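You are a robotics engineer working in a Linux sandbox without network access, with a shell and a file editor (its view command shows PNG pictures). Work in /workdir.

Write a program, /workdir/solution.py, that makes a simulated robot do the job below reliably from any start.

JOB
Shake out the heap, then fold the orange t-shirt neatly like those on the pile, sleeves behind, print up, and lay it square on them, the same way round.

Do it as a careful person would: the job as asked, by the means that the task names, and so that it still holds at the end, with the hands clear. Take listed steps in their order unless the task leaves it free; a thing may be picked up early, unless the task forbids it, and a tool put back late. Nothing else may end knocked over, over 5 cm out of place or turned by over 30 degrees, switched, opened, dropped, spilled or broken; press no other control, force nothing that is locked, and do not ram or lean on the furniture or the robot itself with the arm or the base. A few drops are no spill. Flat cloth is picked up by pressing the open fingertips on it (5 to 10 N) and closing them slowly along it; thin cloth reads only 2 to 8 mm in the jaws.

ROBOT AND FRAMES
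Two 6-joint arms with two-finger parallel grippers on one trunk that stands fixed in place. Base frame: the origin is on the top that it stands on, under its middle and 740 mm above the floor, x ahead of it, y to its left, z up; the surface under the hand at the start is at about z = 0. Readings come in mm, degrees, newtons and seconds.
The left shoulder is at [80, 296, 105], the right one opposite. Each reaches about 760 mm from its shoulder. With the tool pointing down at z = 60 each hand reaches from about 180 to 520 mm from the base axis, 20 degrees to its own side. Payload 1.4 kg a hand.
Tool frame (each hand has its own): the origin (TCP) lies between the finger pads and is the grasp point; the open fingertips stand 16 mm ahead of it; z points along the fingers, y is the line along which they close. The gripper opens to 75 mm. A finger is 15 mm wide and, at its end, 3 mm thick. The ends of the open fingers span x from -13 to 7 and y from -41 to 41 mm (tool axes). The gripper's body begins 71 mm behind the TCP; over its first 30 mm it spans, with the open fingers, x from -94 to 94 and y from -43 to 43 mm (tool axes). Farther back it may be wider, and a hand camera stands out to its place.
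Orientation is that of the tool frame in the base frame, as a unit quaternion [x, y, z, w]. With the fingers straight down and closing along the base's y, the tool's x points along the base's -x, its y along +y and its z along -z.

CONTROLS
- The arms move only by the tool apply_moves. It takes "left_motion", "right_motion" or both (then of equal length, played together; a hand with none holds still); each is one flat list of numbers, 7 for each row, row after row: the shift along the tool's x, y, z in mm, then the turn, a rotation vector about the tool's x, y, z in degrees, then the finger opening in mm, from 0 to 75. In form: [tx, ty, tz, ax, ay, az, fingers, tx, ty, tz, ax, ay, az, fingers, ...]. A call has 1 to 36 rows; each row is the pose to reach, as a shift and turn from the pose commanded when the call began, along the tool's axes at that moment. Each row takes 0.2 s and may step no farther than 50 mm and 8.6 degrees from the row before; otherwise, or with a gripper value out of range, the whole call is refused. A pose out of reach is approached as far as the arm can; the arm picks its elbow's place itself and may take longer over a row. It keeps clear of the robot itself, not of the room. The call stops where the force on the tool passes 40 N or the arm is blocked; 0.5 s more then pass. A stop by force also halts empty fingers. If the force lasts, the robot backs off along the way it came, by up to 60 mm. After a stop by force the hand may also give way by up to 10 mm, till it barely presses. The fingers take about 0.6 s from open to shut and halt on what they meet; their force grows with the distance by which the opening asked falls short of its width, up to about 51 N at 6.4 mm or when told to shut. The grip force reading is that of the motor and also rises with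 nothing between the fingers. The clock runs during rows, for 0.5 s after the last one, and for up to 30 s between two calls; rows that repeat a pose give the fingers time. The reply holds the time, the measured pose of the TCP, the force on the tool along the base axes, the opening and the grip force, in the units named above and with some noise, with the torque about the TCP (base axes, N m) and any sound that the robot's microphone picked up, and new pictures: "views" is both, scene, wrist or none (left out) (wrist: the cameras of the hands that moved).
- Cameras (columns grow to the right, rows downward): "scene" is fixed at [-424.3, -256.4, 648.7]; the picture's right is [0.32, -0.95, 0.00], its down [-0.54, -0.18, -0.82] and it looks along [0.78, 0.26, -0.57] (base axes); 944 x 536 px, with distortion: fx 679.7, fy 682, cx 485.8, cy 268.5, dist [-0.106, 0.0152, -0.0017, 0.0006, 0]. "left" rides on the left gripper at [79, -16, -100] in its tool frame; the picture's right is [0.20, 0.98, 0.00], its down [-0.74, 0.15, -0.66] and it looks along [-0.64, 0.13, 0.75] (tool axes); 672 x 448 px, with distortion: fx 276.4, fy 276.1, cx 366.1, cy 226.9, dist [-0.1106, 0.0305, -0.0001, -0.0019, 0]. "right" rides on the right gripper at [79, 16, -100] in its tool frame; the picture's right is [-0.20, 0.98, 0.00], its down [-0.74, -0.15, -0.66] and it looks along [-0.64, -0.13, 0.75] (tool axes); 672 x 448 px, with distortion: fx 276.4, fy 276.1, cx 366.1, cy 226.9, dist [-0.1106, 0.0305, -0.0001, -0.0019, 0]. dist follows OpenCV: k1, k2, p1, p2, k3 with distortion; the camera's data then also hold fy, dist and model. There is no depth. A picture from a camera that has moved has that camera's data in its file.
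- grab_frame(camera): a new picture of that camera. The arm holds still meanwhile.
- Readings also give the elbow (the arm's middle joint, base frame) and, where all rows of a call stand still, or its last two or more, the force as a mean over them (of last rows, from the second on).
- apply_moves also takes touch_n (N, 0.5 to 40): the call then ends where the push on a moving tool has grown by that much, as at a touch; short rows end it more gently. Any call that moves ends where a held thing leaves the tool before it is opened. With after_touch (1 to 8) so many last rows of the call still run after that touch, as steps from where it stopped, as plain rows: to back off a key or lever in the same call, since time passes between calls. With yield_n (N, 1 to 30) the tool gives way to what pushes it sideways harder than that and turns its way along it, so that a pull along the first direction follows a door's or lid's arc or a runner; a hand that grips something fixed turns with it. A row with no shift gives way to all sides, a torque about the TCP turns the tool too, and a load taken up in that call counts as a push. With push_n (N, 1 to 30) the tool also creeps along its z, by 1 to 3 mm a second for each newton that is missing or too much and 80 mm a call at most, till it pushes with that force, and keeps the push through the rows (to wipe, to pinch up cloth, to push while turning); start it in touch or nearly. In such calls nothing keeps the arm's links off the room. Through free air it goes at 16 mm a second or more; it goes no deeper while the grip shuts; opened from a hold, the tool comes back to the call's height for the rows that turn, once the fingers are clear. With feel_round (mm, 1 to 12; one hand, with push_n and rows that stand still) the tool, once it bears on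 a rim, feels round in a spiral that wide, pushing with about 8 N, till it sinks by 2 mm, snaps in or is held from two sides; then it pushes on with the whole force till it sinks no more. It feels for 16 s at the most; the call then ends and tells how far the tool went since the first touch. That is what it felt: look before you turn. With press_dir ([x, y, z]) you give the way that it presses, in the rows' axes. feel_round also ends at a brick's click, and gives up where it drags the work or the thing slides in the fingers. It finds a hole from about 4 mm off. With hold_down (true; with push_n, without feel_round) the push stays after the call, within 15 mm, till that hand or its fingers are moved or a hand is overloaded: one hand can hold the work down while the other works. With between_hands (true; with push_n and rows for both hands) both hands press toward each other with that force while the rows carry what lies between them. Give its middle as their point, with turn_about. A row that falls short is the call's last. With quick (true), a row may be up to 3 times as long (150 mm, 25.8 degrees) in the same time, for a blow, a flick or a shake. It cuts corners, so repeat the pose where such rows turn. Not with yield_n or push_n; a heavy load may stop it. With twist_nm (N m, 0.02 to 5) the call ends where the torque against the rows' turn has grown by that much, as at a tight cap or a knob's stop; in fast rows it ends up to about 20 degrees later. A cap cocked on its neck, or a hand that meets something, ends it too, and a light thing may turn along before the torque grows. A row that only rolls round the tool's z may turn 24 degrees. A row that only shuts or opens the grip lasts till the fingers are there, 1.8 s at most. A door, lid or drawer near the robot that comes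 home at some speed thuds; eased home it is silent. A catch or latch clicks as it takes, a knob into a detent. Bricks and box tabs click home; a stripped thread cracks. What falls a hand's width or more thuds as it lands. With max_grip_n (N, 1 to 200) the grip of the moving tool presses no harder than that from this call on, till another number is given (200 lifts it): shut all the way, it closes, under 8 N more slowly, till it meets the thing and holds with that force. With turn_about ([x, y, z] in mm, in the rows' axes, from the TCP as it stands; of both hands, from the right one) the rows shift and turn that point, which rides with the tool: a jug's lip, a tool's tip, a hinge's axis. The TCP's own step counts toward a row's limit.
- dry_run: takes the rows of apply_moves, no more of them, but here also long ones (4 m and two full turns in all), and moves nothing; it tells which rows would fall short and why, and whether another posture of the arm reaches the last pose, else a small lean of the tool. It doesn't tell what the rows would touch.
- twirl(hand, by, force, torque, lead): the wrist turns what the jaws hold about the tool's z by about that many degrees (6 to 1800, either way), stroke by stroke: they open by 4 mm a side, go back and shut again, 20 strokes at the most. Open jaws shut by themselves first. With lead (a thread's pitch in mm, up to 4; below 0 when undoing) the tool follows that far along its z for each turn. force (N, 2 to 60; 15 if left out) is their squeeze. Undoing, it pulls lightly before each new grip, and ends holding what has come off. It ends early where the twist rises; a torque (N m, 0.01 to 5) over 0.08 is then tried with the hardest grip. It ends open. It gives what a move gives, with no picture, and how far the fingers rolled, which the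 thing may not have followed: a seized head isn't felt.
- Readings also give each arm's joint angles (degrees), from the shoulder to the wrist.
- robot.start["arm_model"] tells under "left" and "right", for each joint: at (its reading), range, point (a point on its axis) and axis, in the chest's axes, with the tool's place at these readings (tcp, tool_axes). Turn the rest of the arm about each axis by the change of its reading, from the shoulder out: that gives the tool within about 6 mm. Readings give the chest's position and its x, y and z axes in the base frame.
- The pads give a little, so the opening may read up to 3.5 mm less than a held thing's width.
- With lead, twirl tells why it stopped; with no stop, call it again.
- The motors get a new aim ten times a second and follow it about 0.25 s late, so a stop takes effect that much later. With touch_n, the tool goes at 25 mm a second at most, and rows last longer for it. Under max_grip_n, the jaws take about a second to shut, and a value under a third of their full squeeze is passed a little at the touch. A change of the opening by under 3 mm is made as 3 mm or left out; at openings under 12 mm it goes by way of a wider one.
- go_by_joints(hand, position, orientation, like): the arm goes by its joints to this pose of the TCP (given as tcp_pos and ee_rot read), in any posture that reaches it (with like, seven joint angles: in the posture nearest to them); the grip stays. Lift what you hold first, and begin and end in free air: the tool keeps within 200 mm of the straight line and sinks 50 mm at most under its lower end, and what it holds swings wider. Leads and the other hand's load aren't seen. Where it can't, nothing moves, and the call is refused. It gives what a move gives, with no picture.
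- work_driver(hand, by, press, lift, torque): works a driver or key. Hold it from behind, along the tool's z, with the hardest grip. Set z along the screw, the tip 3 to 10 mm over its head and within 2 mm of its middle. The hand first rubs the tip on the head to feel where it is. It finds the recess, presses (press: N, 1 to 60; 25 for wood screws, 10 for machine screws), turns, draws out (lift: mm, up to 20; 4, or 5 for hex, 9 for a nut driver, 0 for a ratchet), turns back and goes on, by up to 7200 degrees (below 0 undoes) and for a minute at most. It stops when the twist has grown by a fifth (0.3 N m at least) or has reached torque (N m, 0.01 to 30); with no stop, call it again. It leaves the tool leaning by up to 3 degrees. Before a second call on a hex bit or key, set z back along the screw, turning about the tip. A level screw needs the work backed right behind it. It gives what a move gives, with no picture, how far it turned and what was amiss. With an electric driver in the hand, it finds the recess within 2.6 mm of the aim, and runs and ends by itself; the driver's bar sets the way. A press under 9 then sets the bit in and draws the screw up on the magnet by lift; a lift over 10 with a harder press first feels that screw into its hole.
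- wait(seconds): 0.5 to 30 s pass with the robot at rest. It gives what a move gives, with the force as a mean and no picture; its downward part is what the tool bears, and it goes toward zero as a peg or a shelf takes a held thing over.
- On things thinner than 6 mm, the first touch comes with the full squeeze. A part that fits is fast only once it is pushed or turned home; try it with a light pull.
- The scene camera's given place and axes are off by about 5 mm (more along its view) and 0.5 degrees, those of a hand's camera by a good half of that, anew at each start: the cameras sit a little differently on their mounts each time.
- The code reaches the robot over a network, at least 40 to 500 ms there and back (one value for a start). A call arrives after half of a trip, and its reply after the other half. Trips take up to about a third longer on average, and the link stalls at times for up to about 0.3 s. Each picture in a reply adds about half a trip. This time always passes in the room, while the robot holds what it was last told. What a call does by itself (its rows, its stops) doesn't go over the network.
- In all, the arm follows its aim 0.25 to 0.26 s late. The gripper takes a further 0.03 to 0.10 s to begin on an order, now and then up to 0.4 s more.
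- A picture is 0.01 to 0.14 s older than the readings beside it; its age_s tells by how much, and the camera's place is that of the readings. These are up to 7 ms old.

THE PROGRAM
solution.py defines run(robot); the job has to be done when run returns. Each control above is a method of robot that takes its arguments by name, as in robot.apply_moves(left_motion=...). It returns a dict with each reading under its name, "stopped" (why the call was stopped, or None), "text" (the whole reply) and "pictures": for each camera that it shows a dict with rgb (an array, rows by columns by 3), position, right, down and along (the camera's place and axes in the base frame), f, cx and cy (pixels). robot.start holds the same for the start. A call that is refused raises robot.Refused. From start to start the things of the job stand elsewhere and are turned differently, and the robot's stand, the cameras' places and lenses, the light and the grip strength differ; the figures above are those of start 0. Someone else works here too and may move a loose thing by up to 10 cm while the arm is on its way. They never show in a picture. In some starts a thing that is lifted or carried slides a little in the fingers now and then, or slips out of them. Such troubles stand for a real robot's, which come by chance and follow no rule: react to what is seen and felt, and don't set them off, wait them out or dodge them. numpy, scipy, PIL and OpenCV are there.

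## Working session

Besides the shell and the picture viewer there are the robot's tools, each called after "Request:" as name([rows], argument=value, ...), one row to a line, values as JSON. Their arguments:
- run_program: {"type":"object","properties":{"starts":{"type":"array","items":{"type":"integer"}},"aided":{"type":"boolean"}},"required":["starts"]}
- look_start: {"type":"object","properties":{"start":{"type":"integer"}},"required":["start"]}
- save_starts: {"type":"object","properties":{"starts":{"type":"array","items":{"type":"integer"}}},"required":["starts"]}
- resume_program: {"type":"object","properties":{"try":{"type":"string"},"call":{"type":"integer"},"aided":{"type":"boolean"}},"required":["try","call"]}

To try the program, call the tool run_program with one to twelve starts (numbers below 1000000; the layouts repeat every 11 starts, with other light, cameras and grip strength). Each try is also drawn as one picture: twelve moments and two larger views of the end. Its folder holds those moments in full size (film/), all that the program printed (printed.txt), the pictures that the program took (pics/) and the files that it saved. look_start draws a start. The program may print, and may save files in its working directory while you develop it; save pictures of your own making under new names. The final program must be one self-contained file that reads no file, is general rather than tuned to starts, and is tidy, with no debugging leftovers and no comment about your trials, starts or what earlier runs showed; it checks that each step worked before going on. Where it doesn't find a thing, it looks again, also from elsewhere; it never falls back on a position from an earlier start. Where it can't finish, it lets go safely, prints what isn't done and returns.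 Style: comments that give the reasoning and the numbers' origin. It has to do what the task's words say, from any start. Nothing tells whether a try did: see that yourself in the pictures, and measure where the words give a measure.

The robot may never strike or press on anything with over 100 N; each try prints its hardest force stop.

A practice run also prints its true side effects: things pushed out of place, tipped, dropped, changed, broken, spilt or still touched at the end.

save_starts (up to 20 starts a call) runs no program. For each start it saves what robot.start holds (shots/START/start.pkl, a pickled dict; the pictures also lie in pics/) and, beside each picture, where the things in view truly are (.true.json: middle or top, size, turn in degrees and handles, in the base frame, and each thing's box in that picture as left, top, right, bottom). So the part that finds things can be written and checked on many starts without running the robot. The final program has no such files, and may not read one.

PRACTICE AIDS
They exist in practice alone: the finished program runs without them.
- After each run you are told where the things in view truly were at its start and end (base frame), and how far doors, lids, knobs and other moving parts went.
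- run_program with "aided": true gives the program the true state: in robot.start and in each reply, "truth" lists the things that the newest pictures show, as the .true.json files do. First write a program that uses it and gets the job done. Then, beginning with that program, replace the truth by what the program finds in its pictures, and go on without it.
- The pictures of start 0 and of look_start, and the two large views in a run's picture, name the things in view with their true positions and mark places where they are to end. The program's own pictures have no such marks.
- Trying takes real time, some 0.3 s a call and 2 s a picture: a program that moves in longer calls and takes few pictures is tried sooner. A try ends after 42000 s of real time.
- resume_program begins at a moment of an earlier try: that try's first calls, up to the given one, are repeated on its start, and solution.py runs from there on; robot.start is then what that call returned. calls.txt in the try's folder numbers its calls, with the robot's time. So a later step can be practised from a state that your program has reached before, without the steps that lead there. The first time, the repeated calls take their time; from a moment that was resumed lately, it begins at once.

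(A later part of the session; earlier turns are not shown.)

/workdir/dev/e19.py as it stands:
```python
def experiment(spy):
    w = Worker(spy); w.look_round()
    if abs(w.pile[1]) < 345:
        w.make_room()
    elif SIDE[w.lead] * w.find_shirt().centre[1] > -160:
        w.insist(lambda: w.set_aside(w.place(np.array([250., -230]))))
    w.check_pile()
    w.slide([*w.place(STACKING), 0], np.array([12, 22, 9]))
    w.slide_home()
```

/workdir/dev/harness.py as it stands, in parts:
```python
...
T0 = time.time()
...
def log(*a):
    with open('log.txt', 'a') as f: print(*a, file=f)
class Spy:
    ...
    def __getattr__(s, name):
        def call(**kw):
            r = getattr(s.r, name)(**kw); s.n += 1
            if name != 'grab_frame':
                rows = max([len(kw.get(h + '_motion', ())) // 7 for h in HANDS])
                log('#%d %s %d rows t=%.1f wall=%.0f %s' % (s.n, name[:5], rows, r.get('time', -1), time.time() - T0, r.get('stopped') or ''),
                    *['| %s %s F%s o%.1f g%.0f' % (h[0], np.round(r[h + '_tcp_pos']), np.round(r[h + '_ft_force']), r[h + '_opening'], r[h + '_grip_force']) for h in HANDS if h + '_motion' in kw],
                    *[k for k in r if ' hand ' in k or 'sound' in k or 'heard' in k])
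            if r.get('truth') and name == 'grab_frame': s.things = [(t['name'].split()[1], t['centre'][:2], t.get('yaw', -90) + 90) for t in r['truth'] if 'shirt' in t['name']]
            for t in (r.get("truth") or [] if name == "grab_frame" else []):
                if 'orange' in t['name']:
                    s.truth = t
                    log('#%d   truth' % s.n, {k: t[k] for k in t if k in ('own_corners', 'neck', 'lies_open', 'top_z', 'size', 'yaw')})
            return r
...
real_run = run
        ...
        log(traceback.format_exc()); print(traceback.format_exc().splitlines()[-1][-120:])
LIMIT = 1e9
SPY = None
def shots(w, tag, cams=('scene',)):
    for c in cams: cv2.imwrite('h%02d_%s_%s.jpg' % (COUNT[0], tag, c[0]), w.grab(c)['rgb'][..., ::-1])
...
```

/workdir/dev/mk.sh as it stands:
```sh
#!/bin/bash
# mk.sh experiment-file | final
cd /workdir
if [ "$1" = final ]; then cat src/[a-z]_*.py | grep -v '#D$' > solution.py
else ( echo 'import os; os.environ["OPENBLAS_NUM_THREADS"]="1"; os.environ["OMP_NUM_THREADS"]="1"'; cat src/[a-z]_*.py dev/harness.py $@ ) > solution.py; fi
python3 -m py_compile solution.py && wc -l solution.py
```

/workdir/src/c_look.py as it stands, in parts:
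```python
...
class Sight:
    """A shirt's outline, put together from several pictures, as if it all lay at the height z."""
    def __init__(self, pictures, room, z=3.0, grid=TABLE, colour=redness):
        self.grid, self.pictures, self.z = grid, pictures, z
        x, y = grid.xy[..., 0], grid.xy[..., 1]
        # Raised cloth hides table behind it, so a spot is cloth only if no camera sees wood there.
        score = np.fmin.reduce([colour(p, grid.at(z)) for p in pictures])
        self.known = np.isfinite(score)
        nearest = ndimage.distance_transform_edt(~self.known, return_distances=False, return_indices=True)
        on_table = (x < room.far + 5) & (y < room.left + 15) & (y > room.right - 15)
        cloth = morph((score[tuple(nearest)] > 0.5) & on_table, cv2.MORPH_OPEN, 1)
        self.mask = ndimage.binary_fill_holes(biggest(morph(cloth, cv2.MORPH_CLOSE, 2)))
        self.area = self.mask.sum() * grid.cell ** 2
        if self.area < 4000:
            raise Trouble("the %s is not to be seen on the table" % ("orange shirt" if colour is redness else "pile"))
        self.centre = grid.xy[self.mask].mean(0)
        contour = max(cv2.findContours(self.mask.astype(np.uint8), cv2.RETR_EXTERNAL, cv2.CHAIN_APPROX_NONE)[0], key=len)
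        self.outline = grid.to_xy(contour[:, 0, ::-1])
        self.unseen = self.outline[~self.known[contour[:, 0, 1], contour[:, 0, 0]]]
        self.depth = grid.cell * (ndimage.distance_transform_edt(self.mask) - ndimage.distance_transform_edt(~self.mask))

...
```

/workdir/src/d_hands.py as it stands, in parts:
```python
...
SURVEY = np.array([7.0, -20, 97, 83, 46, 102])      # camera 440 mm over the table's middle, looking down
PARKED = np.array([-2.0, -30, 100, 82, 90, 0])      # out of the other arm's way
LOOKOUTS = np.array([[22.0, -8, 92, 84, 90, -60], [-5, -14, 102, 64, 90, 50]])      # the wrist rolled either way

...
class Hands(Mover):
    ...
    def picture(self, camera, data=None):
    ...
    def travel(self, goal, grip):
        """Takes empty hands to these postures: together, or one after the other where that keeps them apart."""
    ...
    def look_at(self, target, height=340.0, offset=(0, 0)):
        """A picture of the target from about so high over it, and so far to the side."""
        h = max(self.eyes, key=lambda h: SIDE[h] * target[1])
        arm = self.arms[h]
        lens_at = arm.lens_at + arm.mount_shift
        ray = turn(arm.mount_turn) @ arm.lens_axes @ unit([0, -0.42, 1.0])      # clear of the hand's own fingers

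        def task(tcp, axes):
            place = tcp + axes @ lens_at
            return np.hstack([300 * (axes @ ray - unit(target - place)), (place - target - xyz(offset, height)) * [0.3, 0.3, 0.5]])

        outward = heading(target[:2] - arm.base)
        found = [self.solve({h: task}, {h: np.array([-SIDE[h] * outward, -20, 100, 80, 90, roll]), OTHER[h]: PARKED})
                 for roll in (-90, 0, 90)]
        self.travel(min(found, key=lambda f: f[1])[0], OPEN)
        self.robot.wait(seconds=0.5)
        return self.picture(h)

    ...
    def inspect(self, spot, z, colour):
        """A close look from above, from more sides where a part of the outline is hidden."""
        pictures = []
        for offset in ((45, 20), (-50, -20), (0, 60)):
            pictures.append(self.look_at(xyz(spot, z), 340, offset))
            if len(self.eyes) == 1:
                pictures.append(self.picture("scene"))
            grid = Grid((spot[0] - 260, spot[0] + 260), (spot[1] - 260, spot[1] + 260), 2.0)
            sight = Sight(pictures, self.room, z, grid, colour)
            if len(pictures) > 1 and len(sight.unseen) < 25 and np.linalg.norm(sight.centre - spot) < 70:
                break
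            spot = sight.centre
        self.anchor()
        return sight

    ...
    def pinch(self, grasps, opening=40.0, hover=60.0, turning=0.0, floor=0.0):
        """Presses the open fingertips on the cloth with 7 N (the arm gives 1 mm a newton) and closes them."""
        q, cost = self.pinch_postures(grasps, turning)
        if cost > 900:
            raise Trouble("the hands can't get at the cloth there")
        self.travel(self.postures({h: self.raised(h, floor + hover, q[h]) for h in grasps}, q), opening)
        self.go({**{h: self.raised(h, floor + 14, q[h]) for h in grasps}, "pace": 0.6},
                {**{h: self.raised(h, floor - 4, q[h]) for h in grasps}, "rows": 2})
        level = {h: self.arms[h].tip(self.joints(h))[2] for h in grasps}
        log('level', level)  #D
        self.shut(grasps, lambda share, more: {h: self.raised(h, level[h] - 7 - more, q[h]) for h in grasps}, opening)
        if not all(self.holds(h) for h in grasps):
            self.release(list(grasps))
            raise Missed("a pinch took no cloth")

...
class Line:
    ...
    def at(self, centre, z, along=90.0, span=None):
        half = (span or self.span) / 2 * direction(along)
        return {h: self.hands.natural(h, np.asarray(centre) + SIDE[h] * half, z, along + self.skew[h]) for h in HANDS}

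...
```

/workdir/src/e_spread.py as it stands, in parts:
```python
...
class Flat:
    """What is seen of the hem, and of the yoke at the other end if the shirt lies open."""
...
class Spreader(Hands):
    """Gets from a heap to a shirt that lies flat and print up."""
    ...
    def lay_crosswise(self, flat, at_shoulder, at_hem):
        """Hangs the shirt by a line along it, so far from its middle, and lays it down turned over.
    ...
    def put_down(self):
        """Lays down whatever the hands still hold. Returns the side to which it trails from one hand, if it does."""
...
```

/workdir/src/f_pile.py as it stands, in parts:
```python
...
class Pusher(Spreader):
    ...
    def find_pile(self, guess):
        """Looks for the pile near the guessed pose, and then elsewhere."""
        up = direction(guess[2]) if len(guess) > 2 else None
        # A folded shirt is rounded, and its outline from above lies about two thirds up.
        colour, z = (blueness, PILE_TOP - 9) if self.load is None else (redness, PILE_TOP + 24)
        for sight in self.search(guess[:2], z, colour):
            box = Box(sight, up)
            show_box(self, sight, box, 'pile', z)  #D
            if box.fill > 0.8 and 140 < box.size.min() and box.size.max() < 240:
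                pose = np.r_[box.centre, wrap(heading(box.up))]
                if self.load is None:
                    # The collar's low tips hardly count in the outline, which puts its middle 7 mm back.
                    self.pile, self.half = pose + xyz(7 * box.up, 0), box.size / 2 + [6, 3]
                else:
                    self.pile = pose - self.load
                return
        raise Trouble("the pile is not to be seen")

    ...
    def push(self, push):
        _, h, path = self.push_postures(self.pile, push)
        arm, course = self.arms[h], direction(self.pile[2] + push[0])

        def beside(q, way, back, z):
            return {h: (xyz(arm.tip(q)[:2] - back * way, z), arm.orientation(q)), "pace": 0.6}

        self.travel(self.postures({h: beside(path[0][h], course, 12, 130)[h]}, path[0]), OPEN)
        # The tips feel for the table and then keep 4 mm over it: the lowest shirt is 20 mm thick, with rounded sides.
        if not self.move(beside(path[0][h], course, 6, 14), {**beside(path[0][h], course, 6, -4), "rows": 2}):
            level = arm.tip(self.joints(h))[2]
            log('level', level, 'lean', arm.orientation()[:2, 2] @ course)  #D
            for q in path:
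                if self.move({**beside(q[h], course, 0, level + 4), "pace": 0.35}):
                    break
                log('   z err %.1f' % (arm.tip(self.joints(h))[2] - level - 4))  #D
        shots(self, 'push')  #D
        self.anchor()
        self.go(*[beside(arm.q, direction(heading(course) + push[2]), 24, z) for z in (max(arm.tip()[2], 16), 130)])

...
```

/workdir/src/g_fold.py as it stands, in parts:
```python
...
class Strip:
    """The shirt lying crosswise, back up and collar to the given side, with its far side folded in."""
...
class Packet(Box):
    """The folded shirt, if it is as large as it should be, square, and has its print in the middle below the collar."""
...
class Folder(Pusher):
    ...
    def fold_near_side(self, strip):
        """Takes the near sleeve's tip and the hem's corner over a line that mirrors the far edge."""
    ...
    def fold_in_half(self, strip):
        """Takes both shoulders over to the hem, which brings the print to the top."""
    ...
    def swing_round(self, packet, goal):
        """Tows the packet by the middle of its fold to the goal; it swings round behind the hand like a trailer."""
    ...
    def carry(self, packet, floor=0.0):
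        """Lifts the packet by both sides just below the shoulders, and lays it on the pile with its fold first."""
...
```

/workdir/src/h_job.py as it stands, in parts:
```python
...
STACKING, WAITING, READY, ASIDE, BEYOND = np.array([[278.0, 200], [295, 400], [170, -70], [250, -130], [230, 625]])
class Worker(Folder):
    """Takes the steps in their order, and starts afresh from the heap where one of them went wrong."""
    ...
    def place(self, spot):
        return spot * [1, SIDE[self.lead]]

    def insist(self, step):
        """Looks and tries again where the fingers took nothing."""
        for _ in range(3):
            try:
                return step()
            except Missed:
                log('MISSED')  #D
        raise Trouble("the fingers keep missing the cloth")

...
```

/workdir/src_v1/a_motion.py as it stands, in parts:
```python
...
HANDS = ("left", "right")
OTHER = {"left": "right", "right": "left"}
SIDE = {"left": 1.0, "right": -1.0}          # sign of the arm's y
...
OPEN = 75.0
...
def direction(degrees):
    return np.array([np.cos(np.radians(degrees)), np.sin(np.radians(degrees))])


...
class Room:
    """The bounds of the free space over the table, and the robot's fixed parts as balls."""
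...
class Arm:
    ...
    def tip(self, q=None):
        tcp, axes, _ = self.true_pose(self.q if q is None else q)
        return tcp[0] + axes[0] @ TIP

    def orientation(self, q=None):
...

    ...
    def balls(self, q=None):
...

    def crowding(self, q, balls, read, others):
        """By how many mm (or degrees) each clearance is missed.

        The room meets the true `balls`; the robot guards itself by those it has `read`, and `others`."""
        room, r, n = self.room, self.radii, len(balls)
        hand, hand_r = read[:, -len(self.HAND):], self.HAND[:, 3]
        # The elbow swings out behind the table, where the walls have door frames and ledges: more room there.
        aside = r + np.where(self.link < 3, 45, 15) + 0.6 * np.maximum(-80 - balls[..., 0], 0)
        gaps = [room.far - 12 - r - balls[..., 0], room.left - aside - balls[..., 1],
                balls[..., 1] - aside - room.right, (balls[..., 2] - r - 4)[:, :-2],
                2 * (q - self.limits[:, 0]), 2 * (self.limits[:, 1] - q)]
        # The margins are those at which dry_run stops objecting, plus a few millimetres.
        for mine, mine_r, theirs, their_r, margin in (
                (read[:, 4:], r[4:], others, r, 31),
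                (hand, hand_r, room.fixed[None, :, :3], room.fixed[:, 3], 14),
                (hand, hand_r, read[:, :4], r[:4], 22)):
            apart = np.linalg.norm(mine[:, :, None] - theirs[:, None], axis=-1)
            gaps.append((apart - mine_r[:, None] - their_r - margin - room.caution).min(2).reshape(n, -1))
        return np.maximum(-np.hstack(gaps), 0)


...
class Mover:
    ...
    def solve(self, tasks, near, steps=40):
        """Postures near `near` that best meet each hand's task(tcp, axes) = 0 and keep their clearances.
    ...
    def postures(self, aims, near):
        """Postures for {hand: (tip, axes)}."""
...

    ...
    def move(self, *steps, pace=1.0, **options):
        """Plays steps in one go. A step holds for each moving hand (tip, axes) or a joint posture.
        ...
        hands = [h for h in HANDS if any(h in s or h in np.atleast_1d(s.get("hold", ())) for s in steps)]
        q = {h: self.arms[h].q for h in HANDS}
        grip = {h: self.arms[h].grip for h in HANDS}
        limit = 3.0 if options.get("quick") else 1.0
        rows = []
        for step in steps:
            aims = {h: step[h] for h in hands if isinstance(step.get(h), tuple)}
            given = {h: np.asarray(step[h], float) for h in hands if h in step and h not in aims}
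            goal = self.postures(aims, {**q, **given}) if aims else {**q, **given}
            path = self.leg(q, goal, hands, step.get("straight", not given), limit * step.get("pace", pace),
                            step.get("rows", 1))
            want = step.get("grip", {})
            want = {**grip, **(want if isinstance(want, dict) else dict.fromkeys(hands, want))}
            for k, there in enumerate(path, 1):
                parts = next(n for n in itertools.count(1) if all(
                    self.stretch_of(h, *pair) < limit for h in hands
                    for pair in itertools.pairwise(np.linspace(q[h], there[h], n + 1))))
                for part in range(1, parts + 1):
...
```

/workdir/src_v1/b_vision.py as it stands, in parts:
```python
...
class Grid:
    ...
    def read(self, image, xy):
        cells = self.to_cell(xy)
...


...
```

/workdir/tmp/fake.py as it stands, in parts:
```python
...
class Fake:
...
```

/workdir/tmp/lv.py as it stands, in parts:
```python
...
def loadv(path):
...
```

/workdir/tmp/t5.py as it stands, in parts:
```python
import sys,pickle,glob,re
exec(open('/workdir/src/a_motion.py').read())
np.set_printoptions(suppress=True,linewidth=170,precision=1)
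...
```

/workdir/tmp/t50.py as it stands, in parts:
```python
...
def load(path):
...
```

```bash
cd /workdir; python3 - <<'EOF'
def sub(p,*pairs):
    s=open(p).read()
    for a,b in pairs:
        assert s.count(a)==1,(p,a,s.count(a)); s=s.replace(a,b)
    open(p,'w').write(s)
sub('src/a_motion.py',
 ("2 * (q - self.limits[:, 0]), 2 * (self.limits[:, 1] - q)]","2 * (q - self.limits[:, 0]) - room.caution / 2, 2 * (self.limits[:, 1] - q) - room.caution / 2]"),
 ("""            goal = self.postures(aims, {**q, **given}) if aims else {**q, **given}
""","""            if self.room.caution:
                aims.update({h: (self.arms[h].tip(given[h]), self.arms[h].orientation(given[h])) for h in given})
            goal = self.postures(aims, {**q, **given}) if aims else {**q, **given}
"""))
sub('src/c_look.py',
 ("""        score = np.fmin.reduce([colour(p, grid.at(z)) for p in pictures])
        self.known = np.isfinite(score)
        nearest = ndimage.distance_transform_edt(~self.known, return_distances=False, return_indices=True)
""","""        scores = np.array([colour(p, grid.at(z)) for p in pictures])
        score = np.fmin.reduce(scores)
        nearest = ndimage.distance_transform_edt(np.isnan(score), return_distances=False, return_indices=True)
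"""),
 ("""        self.unseen = self.outline[~self.known[contour[:, 0, 1], contour[:, 0, 0]]]
""","""        # Seen only from more than 45 degrees aside, a raised edge seems as far out of its place as it is high.
        steep = [np.linalg.norm(self.outline - p.place[:2], axis=1) < p.place[2] - z for p in pictures]
        self.unseen = self.outline[~(np.isfinite(scores[:, contour[:, 0, 1], contour[:, 0, 0]]) & steep).any(0)]
"""))
sub('src/d_hands.py',
 ("LOOKOUTS =","LIFTED = np.array([-2.0, -35, 70, 70, 90, 0])       # and out of its view, should it have to look across\nLOOKOUTS ="),
 ("""        found = [self.solve({h: task}, {h: np.array([-SIDE[h] * outward, -20, 100, 80, 90, roll]), OTHER[h]: PARKED})
""","""        idle = LIFTED if SIDE[h] * target[1] < -150 else PARKED
        found = [self.solve({h: task}, {h: np.array([-SIDE[h] * outward, -20, 100, 80, 90, roll]), OTHER[h]: idle})
"""),
 ("""            if len(self.eyes) == 1:
                pictures.append(self.picture("scene"))
""",""))
s=open('src/f_pile.py').read()
old=s[s.index("            log('level', level, 'lean'"):s.index("        shots(self, 'push')")]
sub('src/f_pile.py',(old,"""            log('level', level)  #D
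            self.move(*[{**beside(q[h], course, 0, level + 4), "pace": 0.35} for q in path])
"""))
sub('src/h_job.py',
 ("""        for _ in range(3):
            try:
                return step()
            except Missed:
                log('MISSED')  #D
""","""        for self.bite in Spreader.bite + np.array([0, 9, 18]):
            try:
                return step()
            except Missed:
                log('MISSED')  #D
                continue
"""))
EOF
cd tmp; cat > t59.py <<'EOF'
from t54 import *
print(pickle.load(open('/workdir/runs/028_start4/state.pkl','rb'))[1]['left']['limits'].T)
for st in (0,1,2,3,5): print(np.array(pickle.load(open('/workdir/shots/%d/start.pkl'%st,'rb'))['arm_model']['left']['range']).T)
r=w.arms['right']; b=r.balls(LIFTED); print(r.tip(LIFTED),b[[3,8,9]].round().tolist(),b[9:,2].min())
import glob
for run in sorted(glob.glob('/workdir/runs/017_start*'))[:6]:
    rm=Room(); rm.far,rm.left,rm.right=445,460,-730; out=[]
    for f in sorted(glob.glob(run+'/v*.pkl')):
        s=Sight(loadv(f)[:2],rm); out.append(int((s.unseen[:,0]>90).sum()))
    print(run[-10:],out)
EOF
cd ..; dev/mk.sh dev/e19.py; cd tmp; python3 t59.py
```

```text
1857 solution.py
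[[-146.  -86.   25.  -86.    4. -116.]
 [ 171.  116.  173.   86.  176.  116.]]
[[-148.  -88.    0.    2.  -88.    2. -118.]
 [ 173.  118.    0.  175.   88.  178.  118.]]
[[-148.  -88.    0.    2.  -88.    2. -118.]
 [ 173.  118.    0.  175.   88.  178.  118.]]
[[-148.  -88.    0.    2.  -88.    2. -118.]
 [ 173.  118.    0.  175.   88.  178.  118.]]
[[-148.  -88.    0.    2.  -88.    2. -118.]
 [ 173.  118.    0.  175.   88.  178.  118.]]
[[-148.  -88.    0.    2.  -88.    2. -118.]
 [ 173.  118.    0.  175.   88.  178.  118.]]
[ 256.7 -307.   450.6] [[-71.0, -296.0, 321.0, 40.0], [20.0, -299.0, 557.0, 40.0], [108.0, -302.0, 600.0, 42.0]] 396.8762585261209
017_start0 [0, 0, 0, 0, 0, 0, 0, 0, 0, 0, 36, 0, 5, 9]
17_start10 [0, 0, 0, 0, 0, 0, 0, 0, 0, 0, 0]
17_start11 [0, 0, 0, 0, 10, 0, 0, 0, 0, 0]
17_start13 [0, 211, 0, 0, 0, 0, 0, 0]
17_start15 [0, 0, 0, 0, 0, 10, 0, 0, 0, 0, 0, 0, 0, 14]
017_start2 [0, 102, 0, 0, 0, 0, 0, 0, 233, 0, 0]
```

```bash
cd /workdir; python3 - <<'EOF'
p='src/a_motion.py'; s=open(p).read()
a="2 * (q - self.limits[:, 0]) - room.caution / 2, 2 * (self.limits[:, 1] - q) - room.caution / 2]"
assert a in s
s=s.replace(a,"6 * (q - self.limits[:, 0]) - room.caution, 6 * (self.limits[:, 1] - q) - room.caution]"); open(p,'w').write(s)
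EOF
dev/mk.sh dev/e19.py; for r in 021 022 023 024 025; do echo $r; grep -E "view" runs/${r}_start5/log.txt; done; grep view runs/017_start5/log.txt
```

```text
1857 solution.py
021
  view 1 shoulders call 6 area 77624 unseen 0
  view 2 doubled call 19 area 55324 unseen 0
  view 3 one call 38 area 50368 unseen 0
  view 4 end call 51 area 46328 unseen 0
022
  view 1 side98 call 6 area 77620 unseen 0
  view 2 fold1 call 19 area 89436 unseen 0
  view 3 strip call 28 area 64088 unseen 0
  view 4 packet call 45 area 31436 unseen 0
023
  view 1 strip call 6 area 63304 unseen 0
  view 2 packet call 22 area 32248 unseen 0
024
  view 1 strip call 6 area 63344 unseen 0
  view 2 packet call 23 area 33084 unseen 0
  view 3 tow call 24 area 33084 unseen 0
  view 4 packet call 35 area 33184 unseen 0
  view 5 pile call 42 area 27380 unseen 0
025
  view 1 pile call 8 area 27272 unseen 0
  view 2 pile call 19 area 27408 unseen 2
  view 3 pile call 30 area 27392 unseen 7
  view 4 pile call 41 area 27268 unseen 0
  view 5 packet call 45 area 33456 unseen 0
  view 6 carry call 46 area 33456 unseen 0
  view 7 end call 70 area 33644 unseen 5
  view 1 trail call 12 area 28728 unseen 0
  view 2 spread call 23 area 52748 unseen 0
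  view 3 side-84 call 35 area 77660 unseen 0
  view 4 fold1 call 49 area 92396 unseen 0
  view 5 strip call 60 area 68488 unseen 0
  view 6 packet call 78 area 38500 unseen 0
  view 7 end call 96 area 34036 unseen 40
  view 8 end call 109 area 31428 unseen 20
  view 9 end call 122 area 34096 unseen 2
```

```bash
cd /workdir/tmp; cat > t60.py <<'EOF'
# smoke test of the fold steps on the kinematic robot, plain and mirrored
from lv import *
from fake import Fake
import sys
side=float(sys.argv[1])
f=Fake(ns); spy=Spy(f); ns['SPY']=spy; w=Worker(spy); w.room.far=445; w.room.left,w.room.right=(462,-732) if side<0 else (757,-433); f.room=w.room
w.lead='right' if side<0 else 'left'
for k in ('show','shots','show_box'): ns[k]=lambda *a,**k: None
ns['log']=lambda *a: None if str(a[0]).startswith('#') else print('   ',*a,flush=True)
w.half=np.array([96.5,85.5]); w.pile=np.array([278,200*side,0.])
def get(run,v,z=3):
    P=loadv('/workdir/runs/%s_start5/v%02d.pkl'%(run,v))
    if side>0:
        for p in P:
            p.rgb=np.ascontiguousarray(p.rgb[:,::-1]); p.free=np.ascontiguousarray(p.free[:,::-1]); p.matrix[0,2]=p.rgb.shape[1]-1-p.matrix[0,2]; p.dist[3]*=-1
            p.place=p.place*[1,-1,1]; p.axes=p.axes*np.array([[1],[-1],[1]])*[-1,1,1]
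    return Sight(P,w.room,z)
def step(name,fn):
    w.travel(dict.fromkeys(HANDS,SURVEY),OPEN); t=time.time(); print('==',name,flush=True)
    try: fn()
    except Trouble as e: print('TROUBLE',e); w.put_down()
    print('   %.0fs'%(time.time()-t))
step('cross',lambda: w.lay_crosswise(Flat(get('022',1)),91,83))
step('near',lambda: w.fold_near_side(Strip(get('022',2,8),side)))
step('half',lambda: w.fold_in_half(Strip(get('024',1,10),side)))
like=2*w.half+[0,6]
step('swing',lambda: w.swing_round(Packet(get('024',2,20),direction(-90*side),like),w.place(READY)))
step('carry',lambda: w.carry(Packet(get('025',5,20),direction(-45*side),like)))
step('recarry',lambda: w.carry(Packet(get('025',7,67),direction(0),like),41))
EOF
python3 t60.py -1 > o1.txt 2>&1 & python3 t60.py 1 > o2.txt 2>&1; wait; cut -c1-170 o1.txt; echo; echo MIRROR; cut -c1-170 o2.txt
```

```text
  crowd left row 0 of 14 9 idx 9 [299. 236. 109.]
  crowd right row 0 of 14 10 idx 9 [ 298. -237.  113.]
== cross
      flat: yoke 1.7 print 2012 up True length 274
    cost 24.37839444701998
    level {'right': np.float64(-4.489729475725564), 'left': np.float64(-4.001317569088718)}
  crowd right row 4 of 17 9 idx 113 [139.  73.  98.]
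    span 358.0010698697459
  crowd left row 6 of 30 10 idx 24 [132. 157. 322.]
   2s
== near
    strip half 90 length 386 misfit 2.9 head -91 out 2 print 0 [244. 263. 276. 231. 237. 236.] [ 391.3 -203.2]
    cost 4.291070544949514 sleeve tip 279.6339721475457 width 173.0
    level {'left': np.float64(-3.999944195166643), 'right': np.float64(-4.382996726167944)}
    travel {'left': np.float64(95.99352743117288), 'right': np.float64(159.2735347984435)}
   1s
== half
    strip half 90 length 381 misfit 3.0 head -90 out 2 print 0 [173. 173. 171. 172. 170. 166.] [ 388.3 -198.6]
      plan [231, 97, 48, 50, 65, 122, 309]
      plan [94, 69, 75, 88, 119, 71, 172]
      half (15, 35) 172
    level {'left': np.float64(-1.9970885946660673), 'right': np.float64(-2.2061885561722736)}
   3s
== swing
      print 3248.0 [-23.7  -4.6] extent [-93.4 -92.3] [99.  93.3] like [193. 177.]
    course 39.60732985752213
      plan [45, 40, 0, 0, 0, 0, 0, 0]
      plan [9, 8, 0, 0, 0, 0, 0, 8]
    level {'right': np.float64(-3.3776052016478673)}
TROUBLE the fingers did not get round all layers
   1s
== carry
      print 3428.0 [-28.   -7.1] extent [-94.3 -92.9] [99.1 94. ] like [193. 177.]
      plan [164, 113, 8, 69, 237, 5, 42, 25, 0, 0, 3]
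      plan [492, 365, 63, 4, 24, 0, 43, 27, 1, 0, 3]
    level {'left': np.float64(-2.9999988270007165), 'right': np.float64(-3.406361563522772)}
TROUBLE the fingers did not get round all layers
   2s
== recarry
      print 3104.0 [-21.4  -2.1] extent [-94.8 -96.2] [96.4 93.9] like [193. 177.]
      plan [57, 54, 1, 0, 19, 28, 39, 22, 0, 0, 2]
      plan [57, 54, 1, 0, 19, 28, 40, 23, 1, 0, 2]
    level {'left': np.float64(38.00002250673592), 'right': np.float64(37.825155804294994)}
TROUBLE the fingers did not get round all layers
   2s

MIRROR
  crowd left row 0 of 14 9 idx 9 [299. 236. 109.]
  crowd right row 0 of 14 10 idx 9 [ 298. -237.  113.]
== cross
      flat: yoke 1.7 print 2012 up True length 274
    cost 24.387530018579398
    level {'left': np.float64(-3.9997338285560975), 'right': np.float64(-4.267497926356215)}
  crowd left row 4 of 18 7 idx 113 [139. -73.  99.]
    span 357.994345404287
   2s
== near
    strip half 90 length 386 misfit 2.9 head 91 out 2 print 0 [244. 263. 276. 231. 237. 236.] [391.3 203.2]
    cost 7.2692181011399075 sleeve tip 279.6339721475457 width 173.0
    level {'right': np.float64(-4.2889478387700155), 'left': np.float64(-3.999949087195102)}
    travel {'left': np.float64(159.27171349885862), 'right': np.float64(95.96454160194293)}
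   2s
== half
    strip half 90 length 381 misfit 3.0 head 90 out 2 print 0 [173. 173. 171. 172. 170. 166.] [388.3 198.6]
      plan [93, 70, 81, 104, 91, 110, 221]
      plan [231, 96, 50, 48, 52, 112, 405]
      half (15, 35) 221
      plan [121, 135, 109, 95, 97, 123, 305]
      plan [292, 116, 57, 54, 82, 113, 458]
      half (15, 15) 305
      plan [83, 71, 74, 73, 89, 121, 339]
      plan [209, 97, 87, 87, 103, 146, 542]
      half (30, 30) 339
      plan [114, 79, 61, 66, 91, 134, 453]
      plan [187, 84, 51, 58, 85, 98, 446]
      half (20, 45) 446
      plan [109, 81, 74, 71, 92, 133, 125]
      half (45, 45) 133
    level {'left': np.float64(-1.9999870732757934), 'right': np.float64(-2.4973538971947917)}
  crowd right row 16 of 27 6 idx 43 [233. -77.  85.]
  crowd right row 20 of 27 7 idx 43 [ 233. -106.   81.]
   5s
== swing
      print 3248.0 [-23.7   4.6] extent [-93.4 -93.3] [99.  92.3] like [193. 177.]
    course -39.60732985752219
      plan [9, 8, 0, 0, 0, 0, 0, 8]
      plan [45, 40, 0, 0, 0, 0, 0, 0]
    level {'left': np.float64(-2.9999650265017053)}
TROUBLE the fingers did not get round all layers
   1s
== carry
      print 3428.0 [-28.    7.1] extent [-94.3 -94. ] [99.1 92.9] like [193. 177.]
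      plan [576, 395, 78, 11, 538, 0, 43, 27, 1, 0, 3]
      plan [164, 113, 13, 88, 259, 81, 43, 25, 0, 0, 3]
    level {'left': np.float64(-3.0000841042507425), 'right': np.float64(-3.2708825003748387)}
TROUBLE the fingers did not get round all layers
   2s
== recarry
      print 3104.0 [-21.4   2.1] extent [-94.8 -93.9] [96.4 96.2] like [193. 177.]
      plan [57, 55, 1, 0, 19, 28, 40, 23, 1, 0, 2]
      plan [57, 55, 1, 0, 19, 28, 40, 22, 0, 0, 2]
    level {'left': np.float64(38.00002682841324), 'right': np.float64(37.56420787225916)}
TROUBLE the fingers did not get round all layers
   1s
```

```bash
cd /workdir; python3 - <<'EOF'
p='dev/harness.py'; s=open(p).read()
s=s.replace("            r = getattr(s.r, name)(**kw); s.n += 1\n","            if time.time() - T0 > HARD: raise SystemError('hard limit')\n            r = getattr(s.r, name)(**kw); s.n += 1\n").replace("LIMIT = 1e9\n","LIMIT = HARD = 1e9\n")
open(p,'w').write(s)
EOF
cat > dev/e20.py <<'EOF'
LIMIT, HARD = 5200, 8000
def experiment(spy): real_run(spy)
EOF
dev/mk.sh dev/e20.py
```

```text
1851 solution.py
```

Request:
run_program(starts=[22,23,24,25,26,27,28,29,30,31,32,4], aided=true)

```text
start 22: the program ran to its end; ended at 388 s after 168 calls; force stops 0; side effects: none; picture: runs/029_start22/film.png
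truly, at the start (base frame, mm): small orange t-shirt middle [188.0, -86.0, 22.0], its own corners (two of the hem, then the upper outer ends) [[276.0, -80.0, 2.0], [216.0, -10.0, 10.0], [134.0, 6.0, 15.0], [207.0, -190.0, 1.0]], the middle of its top edge [96.0, -26.0, 7.0], 23% lying open; folded blue t-shirt middle [179.0, -508.0, 30.0], turned -112.0 degrees; folded grey t-shirt middle [178.0, -517.0, 10.0], turned -115.0 degrees
truly, at the end (base frame, mm): small orange t-shirt middle [272.0, 1.0, 9.0], its own corners (two of the hem, then the upper outer ends) [[391.0, 152.0, 4.0], [270.0, 120.0, 2.0], [95.0, -23.0, 1.0], [397.0, -144.0, 3.0]], the middle of its top edge [246.0, -160.0, 2.0], 70% lying open
SystemError: wall limit

start 23: the program ran to its end; ended at 583 s after 213 calls; force stops 0; side effects: rag pile was pushed out of place; picture: runs/029_start23/film.png
truly, at the start (base frame, mm): small orange t-shirt middle [191.0, 209.0, 22.0], its own corners (two of the hem, then the upper outer ends) [[268.0, 165.0, 2.0], [258.0, 256.0, 10.0], [198.0, 315.0, 15.0], [150.0, 111.0, 1.0]], the middle of its top edge [148.0, 309.0, 7.0], 24% lying open; folded blue t-shirt middle [228.0, -123.0, 30.0], turned -92.0 degrees; folded grey t-shirt middle [233.0, -130.0, 10.0], turned -94.0 degrees
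truly, at the end (base frame, mm): small orange t-shirt middle [303.0, 47.0, 7.0], its own corners (two of the hem, then the upper outer ends) [[303.0, -120.0, 19.0], [227.0, -168.0, 3.0], [128.0, 113.0, 2.0], [367.0, 195.0, 12.0]], the middle of its top edge [310.0, 218.0, 2.0], 66% lying open; folded blue t-shirt middle [282.0, 396.0, 30.0], turned -85.0 degrees; folded grey t-shirt middle [288.0, 392.0, 10.0], turned -88.0 degrees
SystemError: wall limit

start 24: the program ran to its end; ended at 367 s after 144 calls; force stops 0; side effects: none; picture: runs/029_start24/film.png
truly, at the start (base frame, mm): small orange t-shirt middle [171.0, -87.0, 22.0], its own corners (two of the hem, then the upper outer ends) [[167.0, 1.0, 2.0], [95.0, -57.0, 10.0], [78.0, -138.0, 15.0], [275.0, -70.0, 1.0]], the middle of its top edge [109.0, -178.0, 7.0], 24% lying open; folded blue t-shirt middle [134.0, -521.0, 30.0], turned -76.0 degrees; folded grey t-shirt middle [141.0, -522.0, 10.0], turned -79.0 degrees
truly, at the end (base frame, mm): small orange t-shirt middle [264.0, -42.0, 18.0], its own corners (two of the hem, then the upper outer ends) [[254.0, 152.0, 2.0], [237.0, 95.0, 26.0], [237.0, -121.0, 1.0], [282.0, 6.0, 1.0]], the middle of its top edge [254.0, -177.0, 1.0], 35% lying open
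SystemError: wall limit

start 25: the program ran to its end; ended at 444 s after 179 calls; force stops 0; side effects: none; picture: runs/029_start25/film.png
truly, at the start (base frame, mm): small orange t-shirt middle [189.0, -86.0, 22.0], its own corners (two of the hem, then the upper outer ends) [[277.0, -90.0, 2.0], [225.0, -14.0, 10.0], [145.0, 11.0, 15.0], [197.0, -192.0, 1.0]], the middle of its top edge [103.0, -18.0, 7.0], 24% lying open; folded blue t-shirt middle [114.0, -507.0, 30.0], turned -99.0 degrees; folded grey t-shirt middle [117.0, -515.0, 10.0], turned -102.0 degrees
truly, at the end (base frame, mm): small orange t-shirt middle [328.0, 27.0, 15.0], its own corners (two of the hem, then the upper outer ends) [[310.0, 211.0, 17.0], [367.0, 100.0, 21.0], [392.0, -155.0, 11.0], [388.0, 137.0, 1.0]], the middle of its top edge [354.0, -68.0, 8.0], 36% lying open
SystemError: wall limit

start 26: the program ran to its end; ended at 447 s after 183 calls; force stops 0; side effects: none; picture: runs/029_start26/film.png
truly, at the start (base frame, mm): small orange t-shirt middle [168.0, -92.0, 22.0], its own corners (two of the hem, then the upper outer ends) [[125.0, -14.0, 2.0], [87.0, -98.0, 10.0], [107.0, -179.0, 15.0], [254.0, -30.0, 1.0]], the middle of its top edge [153.0, -201.0, 7.0], 24% lying open; folded blue t-shirt middle [214.0, -496.0, 30.0], turned -69.0 degrees; folded grey t-shirt middle [221.0, -496.0, 10.0], turned -72.0 degrees
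truly, at the end (base frame, mm): small orange t-shirt middle [274.0, -61.0, 8.0], its own corners (two of the hem, then the upper outer ends) [[180.0, 116.0, 6.0], [356.0, 123.0, 6.0], [321.0, -185.0, 6.0], [154.0, -80.0, 1.0]], the middle of its top edge [280.0, -213.0, 2.0], 72% lying open
SystemError: wall limit

start 27: the program ran to its end; ended at 462 s after 191 calls; force stops 0; side effects: none; picture: runs/029_start27/film.png
truly, at the start (base frame, mm): small orange t-shirt middle [169.0, -89.0, 22.0], its own corners (two of the hem, then the upper outer ends) [[147.0, -4.0, 2.0], [89.0, -75.0, 10.0], [89.0, -159.0, 15.0], [268.0, -50.0, 1.0]], the middle of its top edge [128.0, -191.0, 7.0], 24% lying open; folded blue t-shirt middle [220.0, -482.0, 30.0], turned -88.0 degrees; folded grey t-shirt middle [227.0, -488.0, 10.0], turned -90.0 degrees
truly, at the end (base frame, mm): small orange t-shirt middle [320.0, -43.0, 9.0], its own corners (two of the hem, then the upper outer ends) [[239.0, 145.0, 12.0], [339.0, 140.0, 17.0], [283.0, -145.0, 8.0], [305.0, -122.0, 27.0]], the middle of its top edge [340.0, -211.0, 4.0], 50% lying open
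SystemError: wall limit

start 28: the program ran to its end; ended at 381 s after 158 calls; force stops 0; side effects: none; picture: runs/029_start28/film.png
truly, at the start (base frame, mm): small orange t-shirt middle [172.0, -86.0, 22.0], its own corners (two of the hem, then the upper outer ends) [[186.0, 2.0, 2.0], [104.0, -41.0, 10.0], [71.0, -118.0, 15.0], [278.0, -89.0, 1.0]], the middle of its top edge [95.0, -163.0, 7.0], 24% lying open; folded blue t-shirt middle [151.0, -509.0, 30.0], turned -91.0 degrees; folded grey t-shirt middle [157.0, -516.0, 10.0], turned -93.0 degrees
truly, at the end (base frame, mm): small orange t-shirt middle [171.0, 21.0, 17.0], its own corners (two of the hem, then the upper outer ends) [[226.0, -25.0, 2.0], [168.0, -217.0, 4.0], [175.0, -24.0, 6.0], [210.0, 196.0, 16.0]], the middle of its top edge [174.0, 132.0, 39.0], 31% lying open
SystemError: wall limit

start 29: the program ran to its end; ended at 548 s after 350 calls; force stops 0; side effects: none; picture: runs/029_start29/film.png
truly, at the start (base frame, mm): small orange t-shirt middle [169.0, -89.0, 22.0], its own corners (two of the hem, then the upper outer ends) [[148.0, -3.0, 2.0], [89.0, -74.0, 10.0], [88.0, -158.0, 15.0], [268.0, -51.0, 1.0]], the middle of its top edge [127.0, -190.0, 7.0], 24% lying open; folded blue t-shirt middle [131.0, -514.0, 30.0], turned -84.0 degrees; folded grey t-shirt middle [138.0, -518.0, 10.0], turned -87.0 degrees
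truly, at the end (base frame, mm): small orange t-shirt middle [230.0, 33.0, 7.0], its own corners (two of the hem, then the upper outer ends) [[356.0, -165.0, 4.0], [164.0, -155.0, 6.0], [126.0, 140.0, 12.0], [320.0, 89.0, 7.0]], the middle of its top edge [217.0, 202.0, 2.0], 75% lying open
SystemError: wall limit

start 30: the program ran to its end; ended at 360 s after 155 calls; force stops 0; side effects: none; picture: runs/029_start30/film.png
truly, at the start (base frame, mm): small orange t-shirt middle [168.0, -93.0, 22.0], its own corners (two of the hem, then the upper outer ends) [[121.0, -17.0, 2.0], [88.0, -103.0, 10.0], [112.0, -183.0, 15.0], [251.0, -26.0, 1.0]], the middle of its top edge [159.0, -202.0, 7.0], 24% lying open; folded blue t-shirt middle [184.0, -505.0, 30.0], turned -87.0 degrees; folded grey t-shirt middle [191.0, -511.0, 10.0], turned -89.0 degrees
truly, at the end (base frame, mm): small orange t-shirt middle [293.0, -95.0, 7.0], its own corners (two of the hem, then the upper outer ends) [[398.0, 125.0, 10.0], [149.0, 82.0, 12.0], [144.0, -197.0, 1.0], [298.0, -161.0, 18.0]], the middle of its top edge [334.0, -266.0, 4.0], 75% lying open
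SystemError: wall limit

start 31: the program ran to its end; ended at 471 s after 181 calls; force stops 0; side effects: none; picture: runs/029_start31/film.png
truly, at the start (base frame, mm): small orange t-shirt middle [186.0, -106.0, 22.0], its own corners (two of the hem, then the upper outer ends) [[156.0, -189.0, 2.0], [244.0, -162.0, 10.0], [291.0, -94.0, 15.0], [82.0, -82.0, 1.0]], the middle of its top edge [277.0, -45.0, 7.0], 24% lying open; folded blue t-shirt middle [219.0, -471.0, 30.0], turned -95.0 degrees; folded grey t-shirt middle [223.0, -478.0, 10.0], turned -98.0 degrees
truly, at the end (base frame, mm): small orange t-shirt middle [205.0, -28.0, 9.0], its own corners (two of the hem, then the upper outer ends) [[325.0, 146.0, 15.0], [140.0, 167.0, 12.0], [172.0, -156.0, 13.0], [374.0, -124.0, 10.0]], the middle of its top edge [143.0, -181.0, 2.0], 61% lying open; folded blue t-shirt middle [219.0, -471.0, 30.0], turned -95.0 degrees
SystemError: wall limit

start 32: the program ran to its end; ended at 442 s after 184 calls; force stops 0; side effects: none; picture: runs/029_start32/film.png
truly, at the start (base frame, mm): small orange t-shirt middle [179.0, -107.0, 22.0], its own corners (two of the hem, then the upper outer ends) [[109.0, -161.0, 2.0], [197.0, -186.0, 10.0], [274.0, -154.0, 15.0], [105.0, -32.0, 1.0]], the middle of its top edge [288.0, -105.0, 7.0], 24% lying open; folded grey t-shirt middle [87.0, -513.0, 10.0], turned -78.0 degrees
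truly, at the end (base frame, mm): small orange t-shirt middle [182.0, -6.0, 12.0], its own corners (two of the hem, then the upper outer ends) [[214.0, 203.0, 3.0], [273.0, 74.0, 2.0], [185.0, -171.0, 1.0], [264.0, 48.0, 1.0]], the middle of its top edge [148.0, -154.0, 2.0], 36% lying open
SystemError: wall limit

start 4: the program ran to its end; ended at 575 s after 233 calls; force stops 0; side effects: none; picture: runs/029_start4/film.png
truly, at the start (base frame, mm): small orange t-shirt middle [168.0, -92.0, 22.0], its own corners (two of the hem, then the upper outer ends) [[125.0, -14.0, 2.0], [87.0, -98.0, 10.0], [107.0, -179.0, 15.0], [254.0, -30.0, 1.0]], the middle of its top edge [153.0, -201.0, 7.0], 24% lying open; folded blue t-shirt middle [214.0, -496.0, 30.0], turned -69.0 degrees; folded grey t-shirt middle [221.0, -496.0, 10.0], turned -72.0 degrees
truly, at the end (base frame, mm): small orange t-shirt middle [261.0, 10.0, 7.0], its own corners (two of the hem, then the upper outer ends) [[411.0, 151.0, 2.0], [422.0, -132.0, 10.0], [201.0, -119.0, 1.0], [208.0, 156.0, 7.0]], the middle of its top edge [103.0, 15.0, 2.0], 76% lying open; folded blue t-shirt middle [214.0, -496.0, 30.0], turned -69.0 degrees; folded grey t-shirt middle [221.0, -496.0, 10.0], turned -72.0 degrees
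SystemError: wall limit
```

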